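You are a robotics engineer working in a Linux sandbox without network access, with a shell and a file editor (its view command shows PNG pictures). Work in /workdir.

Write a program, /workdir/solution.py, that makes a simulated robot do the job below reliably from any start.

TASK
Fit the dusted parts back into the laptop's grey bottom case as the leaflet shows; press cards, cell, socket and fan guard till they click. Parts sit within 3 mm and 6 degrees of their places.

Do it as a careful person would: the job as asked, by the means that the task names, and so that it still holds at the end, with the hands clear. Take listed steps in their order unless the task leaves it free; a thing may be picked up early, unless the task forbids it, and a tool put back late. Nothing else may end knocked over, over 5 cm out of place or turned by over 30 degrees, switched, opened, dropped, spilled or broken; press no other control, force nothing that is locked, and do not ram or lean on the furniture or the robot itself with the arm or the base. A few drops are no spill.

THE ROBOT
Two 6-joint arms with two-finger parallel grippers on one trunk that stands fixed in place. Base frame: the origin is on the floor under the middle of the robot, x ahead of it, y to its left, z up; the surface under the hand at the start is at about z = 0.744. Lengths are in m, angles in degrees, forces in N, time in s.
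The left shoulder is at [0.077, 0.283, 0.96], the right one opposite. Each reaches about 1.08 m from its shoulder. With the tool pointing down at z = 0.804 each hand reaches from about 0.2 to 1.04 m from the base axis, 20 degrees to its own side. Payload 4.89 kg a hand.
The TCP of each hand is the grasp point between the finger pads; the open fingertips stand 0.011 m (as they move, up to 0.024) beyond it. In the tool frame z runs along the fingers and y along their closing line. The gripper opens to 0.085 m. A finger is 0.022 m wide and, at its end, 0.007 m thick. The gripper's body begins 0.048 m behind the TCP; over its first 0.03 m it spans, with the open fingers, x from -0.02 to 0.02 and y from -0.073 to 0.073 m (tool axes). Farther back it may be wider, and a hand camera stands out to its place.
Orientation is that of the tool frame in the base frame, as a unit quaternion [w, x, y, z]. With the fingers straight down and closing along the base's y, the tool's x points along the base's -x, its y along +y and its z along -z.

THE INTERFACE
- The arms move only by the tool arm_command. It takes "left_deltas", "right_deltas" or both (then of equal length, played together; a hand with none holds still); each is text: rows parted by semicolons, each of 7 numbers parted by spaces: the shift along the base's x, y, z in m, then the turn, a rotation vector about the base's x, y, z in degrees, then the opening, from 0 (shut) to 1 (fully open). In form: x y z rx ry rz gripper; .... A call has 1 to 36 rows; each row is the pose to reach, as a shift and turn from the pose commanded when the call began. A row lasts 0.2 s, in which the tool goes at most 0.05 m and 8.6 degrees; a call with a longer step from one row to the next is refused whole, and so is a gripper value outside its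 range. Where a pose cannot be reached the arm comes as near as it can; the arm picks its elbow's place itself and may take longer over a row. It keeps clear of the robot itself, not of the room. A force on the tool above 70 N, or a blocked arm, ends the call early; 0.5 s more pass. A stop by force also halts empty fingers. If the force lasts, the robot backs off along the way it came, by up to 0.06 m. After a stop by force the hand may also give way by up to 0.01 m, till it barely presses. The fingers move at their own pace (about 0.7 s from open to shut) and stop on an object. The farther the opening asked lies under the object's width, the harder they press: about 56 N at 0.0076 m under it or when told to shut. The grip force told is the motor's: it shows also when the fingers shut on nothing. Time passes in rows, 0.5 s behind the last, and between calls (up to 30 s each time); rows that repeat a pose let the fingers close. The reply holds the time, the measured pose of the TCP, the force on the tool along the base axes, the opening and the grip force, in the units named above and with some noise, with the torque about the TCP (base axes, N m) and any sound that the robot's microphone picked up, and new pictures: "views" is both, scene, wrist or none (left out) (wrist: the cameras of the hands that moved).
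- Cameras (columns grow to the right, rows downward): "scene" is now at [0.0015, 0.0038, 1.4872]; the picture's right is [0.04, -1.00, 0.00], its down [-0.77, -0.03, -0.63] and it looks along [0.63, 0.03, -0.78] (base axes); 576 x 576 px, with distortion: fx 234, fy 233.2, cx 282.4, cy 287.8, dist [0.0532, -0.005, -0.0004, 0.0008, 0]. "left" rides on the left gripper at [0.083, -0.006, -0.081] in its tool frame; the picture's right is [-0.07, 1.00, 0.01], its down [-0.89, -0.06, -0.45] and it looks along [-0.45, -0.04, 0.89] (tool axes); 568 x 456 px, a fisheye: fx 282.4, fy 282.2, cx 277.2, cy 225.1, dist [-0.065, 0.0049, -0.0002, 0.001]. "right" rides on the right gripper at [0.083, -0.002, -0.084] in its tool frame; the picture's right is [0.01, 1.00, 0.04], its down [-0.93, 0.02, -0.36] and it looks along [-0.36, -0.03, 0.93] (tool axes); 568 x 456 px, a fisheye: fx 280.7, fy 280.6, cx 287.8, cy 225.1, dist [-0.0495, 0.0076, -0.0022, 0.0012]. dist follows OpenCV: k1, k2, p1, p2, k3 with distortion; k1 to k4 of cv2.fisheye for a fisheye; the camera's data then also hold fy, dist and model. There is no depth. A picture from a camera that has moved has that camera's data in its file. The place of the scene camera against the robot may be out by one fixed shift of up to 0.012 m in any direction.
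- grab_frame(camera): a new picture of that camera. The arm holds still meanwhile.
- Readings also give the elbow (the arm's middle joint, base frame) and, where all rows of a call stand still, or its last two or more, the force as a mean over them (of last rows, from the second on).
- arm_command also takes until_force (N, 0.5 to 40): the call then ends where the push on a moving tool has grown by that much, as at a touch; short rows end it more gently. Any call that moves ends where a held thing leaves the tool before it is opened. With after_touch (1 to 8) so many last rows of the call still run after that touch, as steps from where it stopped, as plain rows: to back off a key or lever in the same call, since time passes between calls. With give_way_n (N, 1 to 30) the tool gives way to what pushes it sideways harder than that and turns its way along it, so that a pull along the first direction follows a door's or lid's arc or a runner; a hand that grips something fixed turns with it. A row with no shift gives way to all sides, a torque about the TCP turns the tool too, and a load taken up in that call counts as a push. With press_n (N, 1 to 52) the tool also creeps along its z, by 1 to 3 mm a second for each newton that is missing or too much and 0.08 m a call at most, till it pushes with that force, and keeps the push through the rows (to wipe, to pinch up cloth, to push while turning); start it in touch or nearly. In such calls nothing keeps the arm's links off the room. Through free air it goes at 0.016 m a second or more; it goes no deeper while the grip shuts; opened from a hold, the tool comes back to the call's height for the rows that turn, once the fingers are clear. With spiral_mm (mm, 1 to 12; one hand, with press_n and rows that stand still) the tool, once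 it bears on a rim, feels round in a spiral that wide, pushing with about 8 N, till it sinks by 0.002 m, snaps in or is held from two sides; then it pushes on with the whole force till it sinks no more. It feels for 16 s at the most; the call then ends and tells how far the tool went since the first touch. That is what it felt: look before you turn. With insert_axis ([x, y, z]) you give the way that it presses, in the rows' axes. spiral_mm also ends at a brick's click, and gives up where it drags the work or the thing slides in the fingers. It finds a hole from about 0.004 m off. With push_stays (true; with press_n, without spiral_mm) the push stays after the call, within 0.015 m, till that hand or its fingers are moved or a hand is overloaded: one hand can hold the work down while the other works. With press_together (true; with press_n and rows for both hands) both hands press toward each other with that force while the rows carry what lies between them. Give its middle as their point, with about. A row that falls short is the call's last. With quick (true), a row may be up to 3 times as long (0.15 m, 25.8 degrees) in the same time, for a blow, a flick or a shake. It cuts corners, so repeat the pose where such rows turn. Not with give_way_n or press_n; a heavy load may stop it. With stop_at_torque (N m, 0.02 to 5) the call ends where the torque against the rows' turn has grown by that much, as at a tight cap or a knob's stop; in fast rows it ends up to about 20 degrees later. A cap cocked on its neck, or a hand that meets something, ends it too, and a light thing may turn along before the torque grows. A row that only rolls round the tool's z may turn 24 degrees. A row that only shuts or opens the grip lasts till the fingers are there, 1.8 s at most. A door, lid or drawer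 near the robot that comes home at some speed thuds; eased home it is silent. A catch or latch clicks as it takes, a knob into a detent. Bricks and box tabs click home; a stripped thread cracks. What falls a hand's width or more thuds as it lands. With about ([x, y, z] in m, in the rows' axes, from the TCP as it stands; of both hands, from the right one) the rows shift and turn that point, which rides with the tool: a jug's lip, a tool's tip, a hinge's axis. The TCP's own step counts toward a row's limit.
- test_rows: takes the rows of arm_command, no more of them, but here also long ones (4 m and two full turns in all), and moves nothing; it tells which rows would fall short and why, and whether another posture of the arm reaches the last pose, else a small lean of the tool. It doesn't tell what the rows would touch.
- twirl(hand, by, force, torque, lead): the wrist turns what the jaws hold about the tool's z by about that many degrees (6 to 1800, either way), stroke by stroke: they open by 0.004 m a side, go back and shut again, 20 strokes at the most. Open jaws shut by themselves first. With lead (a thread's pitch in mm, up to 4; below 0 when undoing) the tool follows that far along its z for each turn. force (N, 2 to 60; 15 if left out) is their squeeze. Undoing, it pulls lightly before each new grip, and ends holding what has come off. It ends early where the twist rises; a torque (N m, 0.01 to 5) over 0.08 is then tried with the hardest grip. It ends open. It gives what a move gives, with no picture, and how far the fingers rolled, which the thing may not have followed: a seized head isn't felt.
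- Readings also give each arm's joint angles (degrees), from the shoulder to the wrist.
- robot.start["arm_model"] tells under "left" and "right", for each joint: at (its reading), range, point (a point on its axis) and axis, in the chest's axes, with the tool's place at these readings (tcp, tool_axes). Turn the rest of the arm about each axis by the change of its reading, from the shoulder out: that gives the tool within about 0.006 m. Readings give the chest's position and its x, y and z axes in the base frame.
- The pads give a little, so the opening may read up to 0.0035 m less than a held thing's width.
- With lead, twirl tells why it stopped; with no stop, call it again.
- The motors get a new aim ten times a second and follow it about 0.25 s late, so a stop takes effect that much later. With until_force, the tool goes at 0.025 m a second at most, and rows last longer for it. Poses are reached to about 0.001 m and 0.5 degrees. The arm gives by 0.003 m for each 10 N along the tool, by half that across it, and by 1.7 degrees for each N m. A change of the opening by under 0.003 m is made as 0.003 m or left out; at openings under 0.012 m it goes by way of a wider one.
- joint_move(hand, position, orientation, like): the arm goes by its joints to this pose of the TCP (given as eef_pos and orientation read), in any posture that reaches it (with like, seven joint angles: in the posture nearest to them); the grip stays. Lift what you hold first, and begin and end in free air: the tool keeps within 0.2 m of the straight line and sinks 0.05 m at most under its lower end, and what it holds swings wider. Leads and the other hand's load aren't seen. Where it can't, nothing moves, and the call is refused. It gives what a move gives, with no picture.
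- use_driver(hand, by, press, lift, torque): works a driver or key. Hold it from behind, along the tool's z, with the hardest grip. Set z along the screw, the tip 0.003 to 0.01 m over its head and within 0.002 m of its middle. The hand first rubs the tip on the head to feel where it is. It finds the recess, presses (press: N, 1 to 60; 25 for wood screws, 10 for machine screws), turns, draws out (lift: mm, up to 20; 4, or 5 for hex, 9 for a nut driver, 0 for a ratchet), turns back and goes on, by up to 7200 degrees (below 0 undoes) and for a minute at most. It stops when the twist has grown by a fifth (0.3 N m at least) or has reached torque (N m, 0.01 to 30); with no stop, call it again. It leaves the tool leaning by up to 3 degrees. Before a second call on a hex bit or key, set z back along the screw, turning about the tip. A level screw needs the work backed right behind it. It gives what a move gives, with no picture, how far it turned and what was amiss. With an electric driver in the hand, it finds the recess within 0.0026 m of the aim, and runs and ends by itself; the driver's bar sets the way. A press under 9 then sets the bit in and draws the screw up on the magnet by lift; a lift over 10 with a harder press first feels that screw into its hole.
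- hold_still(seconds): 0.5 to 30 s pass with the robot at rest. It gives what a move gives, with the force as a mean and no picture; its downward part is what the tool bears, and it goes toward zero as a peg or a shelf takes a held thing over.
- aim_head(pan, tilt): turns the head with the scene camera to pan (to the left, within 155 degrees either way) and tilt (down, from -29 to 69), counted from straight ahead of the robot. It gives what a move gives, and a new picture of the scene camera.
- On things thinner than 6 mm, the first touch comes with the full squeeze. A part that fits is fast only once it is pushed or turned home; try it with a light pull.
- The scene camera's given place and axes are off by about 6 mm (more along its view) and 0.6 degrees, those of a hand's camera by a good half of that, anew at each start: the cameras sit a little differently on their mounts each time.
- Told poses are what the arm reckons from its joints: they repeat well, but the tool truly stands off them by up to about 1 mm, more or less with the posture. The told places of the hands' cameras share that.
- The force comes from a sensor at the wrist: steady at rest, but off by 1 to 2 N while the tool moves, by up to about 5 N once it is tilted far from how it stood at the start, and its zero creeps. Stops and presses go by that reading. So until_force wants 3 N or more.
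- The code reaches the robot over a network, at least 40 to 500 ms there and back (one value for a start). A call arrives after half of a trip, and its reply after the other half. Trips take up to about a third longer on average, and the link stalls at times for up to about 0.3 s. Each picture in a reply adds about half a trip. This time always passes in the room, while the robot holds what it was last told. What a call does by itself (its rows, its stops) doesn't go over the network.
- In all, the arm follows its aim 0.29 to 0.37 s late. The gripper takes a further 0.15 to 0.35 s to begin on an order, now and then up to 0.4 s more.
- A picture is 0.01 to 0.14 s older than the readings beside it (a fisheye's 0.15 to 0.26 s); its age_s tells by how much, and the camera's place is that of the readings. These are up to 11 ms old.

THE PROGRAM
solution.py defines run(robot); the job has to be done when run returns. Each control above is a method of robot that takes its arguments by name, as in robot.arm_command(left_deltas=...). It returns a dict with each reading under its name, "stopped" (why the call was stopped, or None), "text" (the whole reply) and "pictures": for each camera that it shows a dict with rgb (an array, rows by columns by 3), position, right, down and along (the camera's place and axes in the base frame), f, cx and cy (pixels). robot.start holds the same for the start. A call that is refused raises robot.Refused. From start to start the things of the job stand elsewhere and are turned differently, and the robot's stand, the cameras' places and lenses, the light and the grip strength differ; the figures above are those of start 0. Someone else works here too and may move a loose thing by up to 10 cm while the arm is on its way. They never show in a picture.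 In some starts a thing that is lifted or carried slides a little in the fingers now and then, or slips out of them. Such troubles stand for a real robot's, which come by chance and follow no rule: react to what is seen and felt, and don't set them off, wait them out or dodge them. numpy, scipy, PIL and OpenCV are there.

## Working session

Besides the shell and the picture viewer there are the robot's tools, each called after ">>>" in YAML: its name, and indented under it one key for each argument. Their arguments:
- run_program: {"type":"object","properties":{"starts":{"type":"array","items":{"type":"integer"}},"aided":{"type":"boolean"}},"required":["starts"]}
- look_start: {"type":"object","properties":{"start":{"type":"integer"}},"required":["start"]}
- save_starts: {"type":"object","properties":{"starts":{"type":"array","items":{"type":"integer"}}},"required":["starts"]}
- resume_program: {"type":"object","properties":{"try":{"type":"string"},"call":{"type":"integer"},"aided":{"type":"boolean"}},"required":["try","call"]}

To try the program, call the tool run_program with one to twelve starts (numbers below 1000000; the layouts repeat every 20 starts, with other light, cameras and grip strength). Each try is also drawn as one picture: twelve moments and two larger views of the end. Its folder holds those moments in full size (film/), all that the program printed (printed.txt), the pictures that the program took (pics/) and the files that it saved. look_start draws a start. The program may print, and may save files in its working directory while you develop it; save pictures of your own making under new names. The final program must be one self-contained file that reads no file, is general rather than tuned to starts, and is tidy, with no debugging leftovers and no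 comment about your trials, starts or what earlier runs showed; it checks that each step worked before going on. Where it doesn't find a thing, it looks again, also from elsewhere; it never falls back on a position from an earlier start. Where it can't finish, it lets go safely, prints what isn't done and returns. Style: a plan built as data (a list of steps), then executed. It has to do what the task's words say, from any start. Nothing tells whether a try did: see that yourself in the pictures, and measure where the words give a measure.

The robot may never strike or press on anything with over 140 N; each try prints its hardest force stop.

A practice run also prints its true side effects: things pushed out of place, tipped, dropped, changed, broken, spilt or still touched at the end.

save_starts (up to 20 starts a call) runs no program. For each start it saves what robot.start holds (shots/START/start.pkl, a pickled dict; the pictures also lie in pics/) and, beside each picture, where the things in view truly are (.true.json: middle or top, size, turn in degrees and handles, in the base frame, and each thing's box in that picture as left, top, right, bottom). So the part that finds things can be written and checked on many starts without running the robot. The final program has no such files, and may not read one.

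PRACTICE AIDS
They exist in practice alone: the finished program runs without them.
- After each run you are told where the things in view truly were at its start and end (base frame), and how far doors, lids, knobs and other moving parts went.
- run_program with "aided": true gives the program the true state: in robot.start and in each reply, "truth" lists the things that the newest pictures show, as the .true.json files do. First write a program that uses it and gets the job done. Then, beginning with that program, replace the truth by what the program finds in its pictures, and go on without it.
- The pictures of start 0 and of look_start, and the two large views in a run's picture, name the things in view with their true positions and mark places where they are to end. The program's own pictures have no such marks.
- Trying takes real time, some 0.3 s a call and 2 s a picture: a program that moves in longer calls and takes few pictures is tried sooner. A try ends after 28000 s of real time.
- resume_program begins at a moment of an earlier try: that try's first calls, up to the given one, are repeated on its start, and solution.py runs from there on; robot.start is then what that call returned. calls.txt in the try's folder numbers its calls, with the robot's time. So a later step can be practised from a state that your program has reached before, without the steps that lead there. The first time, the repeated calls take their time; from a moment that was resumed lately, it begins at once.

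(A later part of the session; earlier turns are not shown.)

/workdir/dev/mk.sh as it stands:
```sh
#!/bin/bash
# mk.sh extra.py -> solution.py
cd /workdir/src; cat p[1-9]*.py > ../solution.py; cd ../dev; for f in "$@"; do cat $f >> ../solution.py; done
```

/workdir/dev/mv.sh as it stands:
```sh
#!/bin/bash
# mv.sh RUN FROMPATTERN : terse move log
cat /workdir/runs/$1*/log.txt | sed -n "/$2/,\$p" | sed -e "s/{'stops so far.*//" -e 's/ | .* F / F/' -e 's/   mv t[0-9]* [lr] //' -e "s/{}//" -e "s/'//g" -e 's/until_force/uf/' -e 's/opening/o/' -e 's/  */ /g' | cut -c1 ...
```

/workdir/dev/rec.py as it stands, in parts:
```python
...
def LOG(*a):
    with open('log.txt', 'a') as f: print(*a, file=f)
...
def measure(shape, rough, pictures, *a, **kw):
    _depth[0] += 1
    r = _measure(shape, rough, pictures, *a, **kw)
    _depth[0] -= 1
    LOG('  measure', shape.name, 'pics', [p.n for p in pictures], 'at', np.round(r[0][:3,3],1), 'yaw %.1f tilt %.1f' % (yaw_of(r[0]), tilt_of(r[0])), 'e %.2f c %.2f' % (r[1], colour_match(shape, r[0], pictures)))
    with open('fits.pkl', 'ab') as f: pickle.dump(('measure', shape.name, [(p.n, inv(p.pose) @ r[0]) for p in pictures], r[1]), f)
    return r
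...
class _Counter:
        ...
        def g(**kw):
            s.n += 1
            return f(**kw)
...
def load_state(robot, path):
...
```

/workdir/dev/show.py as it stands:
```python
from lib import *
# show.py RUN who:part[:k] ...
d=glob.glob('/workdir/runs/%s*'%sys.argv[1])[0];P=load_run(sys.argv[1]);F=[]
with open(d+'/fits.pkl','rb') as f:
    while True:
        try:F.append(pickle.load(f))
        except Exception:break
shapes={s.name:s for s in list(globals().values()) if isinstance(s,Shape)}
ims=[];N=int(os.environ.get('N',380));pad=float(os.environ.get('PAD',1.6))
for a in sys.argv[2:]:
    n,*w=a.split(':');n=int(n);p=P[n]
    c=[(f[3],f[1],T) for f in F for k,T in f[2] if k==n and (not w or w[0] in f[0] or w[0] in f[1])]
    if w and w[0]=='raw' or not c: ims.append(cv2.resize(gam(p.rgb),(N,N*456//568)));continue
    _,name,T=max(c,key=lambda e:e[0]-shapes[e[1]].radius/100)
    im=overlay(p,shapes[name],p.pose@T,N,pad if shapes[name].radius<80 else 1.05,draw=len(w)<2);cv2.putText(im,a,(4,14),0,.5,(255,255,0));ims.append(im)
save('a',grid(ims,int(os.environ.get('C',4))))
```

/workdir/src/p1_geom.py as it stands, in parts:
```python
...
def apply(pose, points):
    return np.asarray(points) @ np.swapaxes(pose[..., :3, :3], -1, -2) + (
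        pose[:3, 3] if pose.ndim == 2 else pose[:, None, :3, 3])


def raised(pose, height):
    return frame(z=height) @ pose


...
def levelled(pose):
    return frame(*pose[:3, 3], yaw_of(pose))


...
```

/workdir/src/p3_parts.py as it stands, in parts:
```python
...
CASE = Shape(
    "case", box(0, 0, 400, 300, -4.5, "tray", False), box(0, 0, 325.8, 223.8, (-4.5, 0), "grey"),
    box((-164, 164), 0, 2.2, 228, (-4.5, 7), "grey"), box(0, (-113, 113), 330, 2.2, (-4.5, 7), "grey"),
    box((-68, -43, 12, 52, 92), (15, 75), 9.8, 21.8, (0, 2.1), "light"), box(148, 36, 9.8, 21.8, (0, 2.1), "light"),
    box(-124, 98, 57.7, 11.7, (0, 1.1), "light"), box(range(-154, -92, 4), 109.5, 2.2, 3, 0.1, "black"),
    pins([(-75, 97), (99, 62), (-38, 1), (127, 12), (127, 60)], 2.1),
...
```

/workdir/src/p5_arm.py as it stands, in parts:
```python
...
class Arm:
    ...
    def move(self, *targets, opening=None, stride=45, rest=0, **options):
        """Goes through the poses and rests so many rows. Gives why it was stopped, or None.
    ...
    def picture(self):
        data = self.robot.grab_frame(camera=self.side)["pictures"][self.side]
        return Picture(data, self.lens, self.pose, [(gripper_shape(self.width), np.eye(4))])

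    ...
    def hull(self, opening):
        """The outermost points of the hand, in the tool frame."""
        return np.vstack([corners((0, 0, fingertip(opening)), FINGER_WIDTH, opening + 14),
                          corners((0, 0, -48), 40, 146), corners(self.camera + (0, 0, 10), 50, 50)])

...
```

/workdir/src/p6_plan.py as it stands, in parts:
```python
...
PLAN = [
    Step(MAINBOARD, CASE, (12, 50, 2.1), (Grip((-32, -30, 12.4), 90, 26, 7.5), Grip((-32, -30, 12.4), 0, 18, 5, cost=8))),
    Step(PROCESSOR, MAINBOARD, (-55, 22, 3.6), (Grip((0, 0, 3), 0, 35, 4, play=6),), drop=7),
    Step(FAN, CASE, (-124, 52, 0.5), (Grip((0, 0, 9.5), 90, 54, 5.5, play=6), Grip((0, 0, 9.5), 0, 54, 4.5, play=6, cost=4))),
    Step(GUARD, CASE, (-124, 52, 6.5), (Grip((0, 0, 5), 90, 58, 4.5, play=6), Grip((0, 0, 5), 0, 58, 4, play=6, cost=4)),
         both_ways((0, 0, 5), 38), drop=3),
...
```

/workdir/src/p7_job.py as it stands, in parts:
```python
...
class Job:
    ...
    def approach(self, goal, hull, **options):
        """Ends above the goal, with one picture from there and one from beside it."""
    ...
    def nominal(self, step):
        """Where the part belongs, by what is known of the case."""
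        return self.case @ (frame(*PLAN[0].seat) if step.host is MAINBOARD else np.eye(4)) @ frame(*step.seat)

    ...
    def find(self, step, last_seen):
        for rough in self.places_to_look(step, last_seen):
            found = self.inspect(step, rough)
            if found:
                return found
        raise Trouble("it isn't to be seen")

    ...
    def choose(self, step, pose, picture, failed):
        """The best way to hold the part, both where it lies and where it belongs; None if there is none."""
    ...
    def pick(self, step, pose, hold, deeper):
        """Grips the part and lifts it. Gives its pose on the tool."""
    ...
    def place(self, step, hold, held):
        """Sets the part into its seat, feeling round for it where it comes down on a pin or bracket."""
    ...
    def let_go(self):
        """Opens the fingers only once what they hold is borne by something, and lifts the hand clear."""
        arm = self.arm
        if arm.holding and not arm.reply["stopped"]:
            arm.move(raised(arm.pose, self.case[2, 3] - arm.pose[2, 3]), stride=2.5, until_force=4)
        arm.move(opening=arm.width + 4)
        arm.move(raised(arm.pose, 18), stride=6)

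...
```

```bash
cd /workdir/dev; ./mv.sh 020 CHOOSE | grep "measure wi\|TEST w" | head -30;  ./mv.sh 020 TEST | sed -n 1,12p; C=6 N=250 PAD=2.5 python show.py 020 7 8 10 11 13 14 16 17 19 22 25 28
```

```text
 TEST wireless card A
 measure wireless card pics [6, 7] at [735.2 39.1 758.1] yaw -88.1 tilt 0.8 e 0.78 c 0.89
 TEST wireless card A2
 measure wireless card pics [9, 10] at [735.2 38.4 758.2] yaw -88.3 tilt 1.0 e 0.78 c 0.86
 TEST wireless card B
 measure wireless card pics [12, 13] at [734.4 40.6 758.2] yaw -88.1 tilt 0.9 e 0.77 c 0.89
 TEST wireless card C
 measure wireless card pics [15, 16] at [734.4 38.6 758.2] yaw -87.9 tilt 1.0 e 0.78 c 0.86
 TEST wireless card C2
 measure wireless card pics [18, 19] at [731.4 40. 757.9] yaw -83.4 tilt 4.3 e 0.14 c 0.25
 TEST wireless card D
 measure wireless card pics [21, 22] at [729.3 39.9 757.6] yaw -82.6 tilt 6.2 e 0.15 c 0.23
 TEST wireless card D2
 measure wireless card pics [24, 25] at [729.3 39.5 758. ] yaw -81.7 tilt 6.3 e 0.15 c 0.24
 TEST wireless card E
 measure wireless card pics [27, 28] at [729.4 39.7 757.9] yaw -81.5 tilt 6.4 e 0.17 c 0.27
 measure wireless card pics [30, 31] at [729.6 39.6 757.3] yaw -81.7 tilt 5.8 e 0.13 c 0.27
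 measure wireless card pics [32, 33] at [729.5 39.8 757.3] yaw -82.8 tilt 4.6 e 0.14 c 0.26
 measure wireless card pics [34, 35] at [729.1 39.8 757.5] yaw -82.8 tilt 4.6 e 0.14 c 0.25
 measure wireless card pics [36, 37] at [727.8 39.5 758. ] yaw -84.0 tilt 2.6 e 0.13 c 0.24
 measure wireless card pics [38, 39] at [727.4 39.7 758.8] yaw -84.6 tilt 1.2 e 0.14 c 0.25
 TEST wireless card A
 measure wireless card pics [6, 7] at [735.2 39.1 758.1] yaw -88.1 tilt 0.8 e 0.78 c 0.89
 z 787.6 err 0.46 -0.46 0.47 F[ 0.2 -0.7 0.2] w 34.0 g 0 
 z 787.2 err 0.86 -0.36 0.07 F[ 0.3 -0.5 0.3] w 34.0 g 0 
 z 787.4 err -0.34 0.54 0.27 F[-0.2 -0.6 -0.1] w 34.0 g 0 
{uf: 3} z 781.3 err -0.04 -0.36 3.17 F[ 0.1 -0.2 1.1] w 34.0 g 0 STOP 
{o: 28.5} z 781.9 err -0.10 0.10 0.60 F[0.1 0.6 1.9] w 29.0 g 0 
 z 788.3 err -0.44 -0.16 -0.83 F[ 0.2 -0.2 0. ] w 28.7 g 0 
 RESULT A False 28.7
{o: 35} z 788.4 err 0.10 0.00 0.10 F[ 0.2 -0.3 0.1] w 35.3 g 0 
 z 801.4 err -0.34 0.04 0.27 F[ 0.4 -0.5 -0.1] w 35.3 g 0 
 TEST wireless card A2
```

View /workdir/v/a.png

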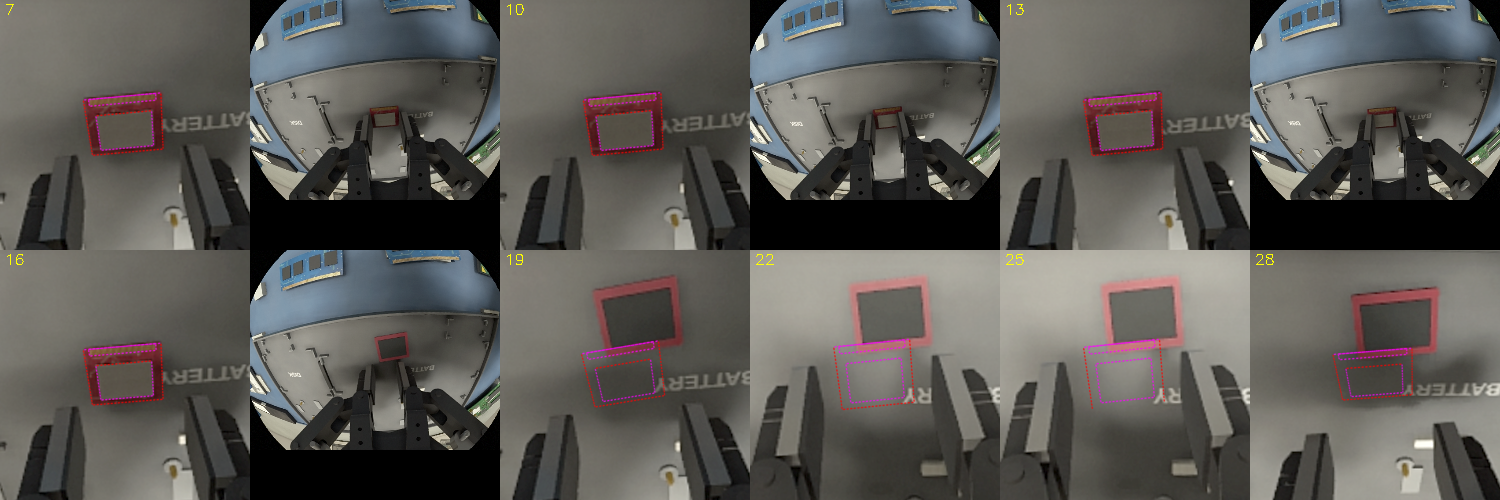

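```bash
cd /workdir/dev; cat > x.py <<'E'
def run(robot):
    job=load_state(_Counter(robot),'/workdir/runs/014_start4/state_p.pkl');job.robot.n=52
    for k,x,yaw in ((9,0,0),(8,-60,0),(5,-115,90)):
      try:
        step=PLAN[k];leg=replace(step,host=CASE,seat=(x,-40,0,yaw),drop=30)
        pose,pic=job.find(step,None);hold=job.choose(leg,pose,pic,[]);held=job.pick(step,pose,hold,0.5);job.place(leg,hold,held);job.let_go()
        arm=job.arm;g=replace(step.grips[0],bite=step.grips[0].at[2]*.8);w=g.width;pose=job.nominal(leg)
        for name,lean,under in [('A',55,3.5),('B',45,3.5),('C',45,7),('D',35,3.5),('E',35,7),('F',22,3.5)]:
            LOG(' TEST',step.part.name,lean,under)
            tool=max((g.tool(s*lean,f) for s in (1,-1) for f in (0,180)),key=lambda t:apply(pose@t,arm.camera)[2]+100*(pose@t)[0,2])
            pics=job.approach(pose@tool,arm.hull(w+5),opening=w+5)
            pose,sc,_=measure(step.part,pose,pics);pose=levelled(pose);pose[2,3]=job.case[2,3];goal=pose@tool
            if sc<.4: break
            arm.move(raised(goal,6))
            arm.move(raised(goal,-3),stride=1.5,until_force=3)
            arm.move(opening=w-under)
            arm.move(raised(goal,8),stride=4);arm.move(opening=w-7) if arm.holding else 0
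            LOG(' RESULT',name,arm.holding,arm.width,arm.picture().n)
            arm.move(raised(goal,1),stride=3,until_force=3) if arm.holding else 0
            arm.move(opening=w+5);arm.move(raised(goal,20))
      except Trouble as t: LOG(' RESULT',t)
E
./mk.sh rec.py x.py
```

```text
(no output)
```

>>> resume_program:
  try: "014_start4"
  call: 52
  aided: true

```text
start 4: the program ran to its end; ended at 512 s after 298 calls; force stops 0; side effects: none; picture: runs/021_start4/film.png
truly, at the start (base frame, m): dusted mainboard middle [0.855, 0.288, 0.773], turned 135.0 degrees; laptop processor middle [0.607, 0.157, 0.764], turned 91.0 degrees; copper heat pipe middle [0.711, 0.331, 0.761], turned -88.0 degrees; laptop fan middle [0.622, 0.401, 0.759], turned -163.0 degrees; laptop battery middle [0.886, -0.295, 0.76], turned 88.0 degrees; laptop disk middle [0.773, -0.268, 0.767], turned 96.0 degrees; laptop speaker middle [0.668, -0.192, 0.759], turned 91.0 degrees; laptop speaker middle [0.63, -0.342, 0.759], turned -85.0 degrees; port board middle [0.781, -0.358, 0.767], turned 100.0 degrees; steel fan guard middle [0.625, 0.292, 0.763], turned -81.0 degrees; laptop memory card middle [0.611, 0.077, 0.763], turned 101.0 degrees; laptop memory card middle [0.621, -0.024, 0.763], turned 88.0 degrees; wireless card middle [0.62, -0.102, 0.763], turned -107.0 degrees; flash card middle [0.619, -0.165, 0.763], turned 90.0 degrees; clock cell middle [0.61, 0.215, 0.763], turned -108.0 degrees; charging socket middle [0.634, -0.248, 0.76], turned 134.0 degrees
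truly, at the end (base frame, m): dusted mainboard middle [0.855, 0.288, 0.773], turned 135.0 degrees; laptop processor middle [0.607, 0.157, 0.764], turned 91.0 degrees; copper heat pipe middle [0.696, 0.357, 0.761], turned -88.0 degrees; laptop fan middle [0.622, 0.401, 0.759], turned -163.0 degrees; laptop battery middle [0.886, -0.295, 0.76], turned 88.0 degrees; laptop disk middle [0.773, -0.268, 0.767], turned 96.0 degrees; laptop speaker middle [0.668, -0.192, 0.759], turned 91.0 degrees; steel fan guard middle [0.625, 0.292, 0.763], turned -81.0 degrees; laptop memory card middle [0.748, 0.132, 0.76], turned 3.0 degrees; laptop memory card middle [0.621, -0.024, 0.763], turned 88.0 degrees; wireless card middle [0.749, 0.015, 0.76], turned -88.0 degrees; flash card middle [0.747, 0.077, 0.762], turned -87.0 degrees; clock cell middle [0.61, 0.215, 0.763], turned -108.0 degrees; charging socket middle [0.634, -0.248, 0.76], turned 134.0 degrees; blue work tray middle [0.747, 0.019, 0.757], turned -88.0 degrees; laptop bottom case middle [0.789, 0.021, 0.761], turned -88.0 degrees
```

```bash
cd /workdir/dev; ./mv.sh 021 TEST | grep "TEST\|RESULT\|{o:\|{uf\|measure\|stopped" | awk '/TEST/{s=1} /RESULT/{print;s=0} s{print}' | sed 's/measure.*at//' | head -120
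```

```text
 TEST wireless card 55 3.5
  [747.9 18.7 758.6] yaw -88.3 tilt 1.3 e 0.81 c 0.93
{uf: 3} z 780.4 err 0.52 0.26 3.37 F[ 2. -1.3 -1. ] w 34.0 g 0 STOP 
{o: 26.5} z 780.6 err 0.00 0.20 0.20 F[ 1.3 -1.3 -1.5] w 30.0 g 18 
{o: 23} z 788.2 err 0.10 0.10 -0.10 F[ 1.7 -1.1 -1.2] w 30.0 g 23 
 RESULT A True 30.0 8
 TEST wireless card 45 3.5
  [748.2 17.7 758.1] yaw -88.1 tilt 1.8 e 0.82 c 0.94
{uf: 3} z 782.2 err 0.31 -0.19 3.23 F[ 1.8 -0.4 0.2] w 35.3 g 0 STOP 
{o: 26.5} z 782.6 err -0.10 0.00 0.40 F[ 2.2 -0.6 2. ] w 30.0 g 18 
{o: 23} z 789.3 err 0.30 -0.70 0.20 F[ 1.2 -0.5 -1.4] w 30.0 g 23 
 RESULT B True 30.0 11
 TEST wireless card 45 7
  [748.1 17.2 757.9] yaw -88.3 tilt 1.7 e 0.82 c 0.94
{uf: 3} z 782.3 err 0.03 0.32 3.33 F[ 1.2 -0.3 -0.1] w 35.3 g 1 STOP 
{o: 23} z 782.8 err -0.20 -0.10 0.50 F[ 1.3 -1. -0.8] w 30.0 g 23 
{o: 23} z 789.8 err 0.10 0.00 0.20 F[ 1.2 -0.9 -1.6] w 30.0 g 23 
 RESULT C True 30.0 14
 TEST wireless card 35 3.5
  [747.9 16.1 758.7] yaw -88.1 tilt 1.5 e 0.82 c 0.98
{uf: 3} z 783.3 err -0.08 -0.15 3.15 F[ 1. -0.6 0.2] w 35.6 g 0 STOP 
{o: 26.5} z 783.8 err -0.30 -0.10 0.50 F[ 1.3 -1. 2. ] w 30.0 g 18 
{o: 23} z 791.1 err 0.00 0.00 0.10 F[ 1.2 -0.6 -1.1] w 30.0 g 23 
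 RESULT D True 30.0 17
 TEST wireless card 35 7
  [748.6 15.5 758.1] yaw -88.5 tilt 1.4 e 0.79 c 0.98
{uf: 3} z 783.6 err 0.08 0.19 3.45 F[ 0.9 -0.2 -0.3] w 34.7 g 0 STOP 
{o: 23} z 784.1 err -0.20 -0.10 0.50 F[ 1. -0.6 -0.7] w 30.0 g 23 
{o: 23} z 790.4 err 0.00 0.10 -0.10 F[ 1.3 -0.3 -1.1] w 30.0 g 23 
 RESULT E True 30.0 20
 TEST wireless card 22 3.5
  [748.3 15.2 758.1] yaw -88.1 tilt 0.6 e 0.71 c 0.69
{uf: 3} z 783.6 err 0.54 -0.39 3.07 F[0.7 0. 1.2] w 35.6 g 0 STOP 
{o: 26.5} z 784.1 err -0.40 0.30 0.50 F[ 1.1 -1. 2.6] w 30.0 g 18 
{o: 23} z 790.7 err 0.00 0.00 0.10 F[ 0.4 -0.2 -0.6] w 30.0 g 24 
 RESULT F True 30.0 23
 TEST flash card 55 3.5
  [746.4 78.8 759.8] yaw -88.1 tilt 3.4 e 0.85 c 0.94
{uf: 3} z 780.9 err 0.10 0.23 3.57 F[1.2 0.5 0.3] w 26.1 g 0 STOP 
{o: 18.5} z 781.1 err -0.10 -0.10 0.20 F[ 0.9 0.1 -0.2] w 22.1 g 18 
{o: 15} z 788.0 err -0.10 0.10 0.10 F[ 1.2 0. -0.9] w 22.1 g 24 
 RESULT A True 22.1 32
 TEST flash card 45 3.5
  [746.1 78.5 759.7] yaw -88.3 tilt 3.5 e 0.84 c 0.95
{uf: 3} z 782.8 err 0.04 0.20 3.46 F[ 1.5 -0.2 0.7] w 27.1 g 0 STOP 
{o: 18.5} z 783.0 err -0.10 0.00 0.20 F[1.4 0. 0.1] w 22.1 g 18 
{o: 15} z 789.6 err 0.00 0.00 -0.10 F[ 0.9 -1. 0.1] w 22.1 g 24 
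 RESULT B True 22.1 35
 TEST flash card 45 7
  [745.6 77.8 757.8] yaw -88.8 tilt 3.5 e 0.79 c 0.96
{uf: 3} z 782.9 err 0.06 -0.23 3.56 F[ 0.8 -0.4 0.8] w 27.1 g 0 STOP 
{o: 15} z 783.2 err -0.10 0.00 0.30 F[1.1 0. 0.2] w 22.1 g 26 
{o: 15} z 789.6 err 0.00 0.00 -0.20 F[ 1.4 -0.2 -0.9] w 22.1 g 26 
 RESULT C True 22.1 38
 TEST flash card 35 3.5
  [745.8 77.8 759.7] yaw -87.7 tilt 3.6 e 0.79 c 0.70
{uf: 3} z 783.9 err -0.62 -0.14 3.32 F[ 2. -0.6 1. ] w 26.7 g 0 STOP 
{o: 18.5} z 784.4 err 0.60 0.30 0.50 F[ 0.7 -0.4 -0.1] w 22.1 g 18 
{o: 15} z 791.1 err 0.00 0.00 0.10 F[ 0.6 -0.5 -0.7] w 22.1 g 24 
 RESULT D True 22.1 41
 TEST flash card 35 7
  [746.7 77.2 759.7] yaw -88.1 tilt 4.0 e 0.79 c 0.70
{uf: 3} z 783.8 err -0.45 -0.23 3.22 F[ 1.4 -0.5 1. ] w 27.1 g 0 STOP 
{o: 15} z 784.1 err 0.40 0.10 0.30 F[ 1.3 -0.5 0.2] w 22.1 g 23 
{o: 15} z 791.3 err -0.10 -0.10 -0.10 F[ 0.9 -0.4 -0.9] w 22.1 g 23 
 RESULT E True 22.1 44
 TEST flash card 22 3.5
  [747. 77.3 759.5] yaw -87.8 tilt 1.7 e 0.73 c 0.69
{uf: 3} z 784.3 err 0.08 0.25 3.29 F[ 0.3 -1.5 0.4] w 27.1 g 0 STOP 
{o: 18.5} z 784.7 err -0.10 -0.20 0.40 F[ 0.8 -1.7 0.3] w 22.1 g 18 
{o: 15} z 791.5 err 0.00 0.00 0.00 F[ 0.5 -0.3 -0.2] w 22.1 g 24 
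 RESULT F True 22.1 47
 TEST memory card 55 3.5
  [745.2 133.3 757.9] yaw 2.0 tilt 0.8 e 0.76 c 0.89
{uf: 3} z 780.3 err 0.19 -0.48 3.27 F[2. 0. 0.6] w 33.7 g 0 STOP 
{o: 26.5} z 780.5 err -0.10 0.00 0.20 F[1.9 0.7 0.9] w 30.0 g 17 
{o: 23} z 787.9 err 0.00 0.00 0.50 F[ 2. -0.5 -0.5] w 30.0 g 23 
 RESULT A True 30.0 56
 TEST memory card 45 3.5
  [745.6 132.9 757.6] yaw 2.1 tilt 0.9 e 0.79 c 0.91
{uf: 3} z 782.1 err -0.21 -0.22 3.13 F[1.3 0.1 0.7] w 34.7 g 0 STOP 
{o: 26.5} z 782.6 err -0.10 -0.10 0.50 F[ 0.8 -0.4 -0.3] w 30.0 g 18 
{o: 23} z 789.3 err 0.00 -0.10 -0.10 F[ 1.4 -0.9 -0.1] w 30.0 g 23 
 RESULT B True 30.0 59
 TEST memory card 45 7
  [746.5 132.8 758.2] yaw 1.7 tilt 1.3 e 0.77 c 0.91
{uf: 3} z 782.2 err 0.43 0.33 3.23 F[ 1.2 -0.3 0.5] w 34.7 g 0 STOP 
{o: 23} z 782.7 err 0.00 -0.20 0.50 F[ 0.8 -0.8 0.2] w 30.0 g 23 
{o: 23} z 789.1 err 0.10 0.00 -0.10 F[ 1.2 -0.2 -0.7] w 30.0 g 24 
 RESULT C True 30.0 62
 TEST memory card 35 3.5
  [746.5 132.2 758.3] yaw 1.6 tilt 2.0 e 0.82 c 0.86
{uf: 3} z 783.3 err -0.19 0.29 3.15 F[ 0.5 -0.8 0.7] w 34.7 g 0 STOP 
{o: 26.5} z 783.9 err 0.60 0.00 0.60 F[ 0.9 -0.7 0.3] w 30.0 g 17 
{o: 23} z 790.6 err 0.10 0.00 0.00 F[1.7 0.1 0. ] w 30.0 g 23 
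 RESULT D True 30.0 65
 TEST memory card 35 7
  [747.4 131.9 758.3] yaw 2.5 tilt 1.7 e 0.81 c 0.88
{uf: 3} z 783.3 err -0.05 0.09 3.15 F[ 1.1 -0.4 0.8] w 34.3 g 0 STOP 
{o: 23} z 783.7 err -0.10 0.10 0.40 F[0.8 0. 2.8] w 30.0 g 24 
{o: 23} z 790.7 err -0.10 0.10 0.00 F[ 1.1 -0.9 -0.6] w 30.0 g 24 
 RESULT E True 30.0 68
 TEST memory card 22 3.5
  [747.7 131.6 758. ] yaw 2.5 tilt 1.4 e 0.81 c 0.87
{uf: 3} z 783.5 err -0.19 -0.20 2.97 F[ 0.4 -1.1 1.5] w 35.6 g 0 STOP 
{o: 26.5} z 784.3 err -0.20 0.10 0.80 F[ 0.7 -1.3 3. ] w 30.0 g 19 
{o: 23} z 790.5 err -0.20 0.00 0.10 F[ 0.2 -0.7 0.3] w 30.0 g 24 
 RESULT F True 30.0 71
```

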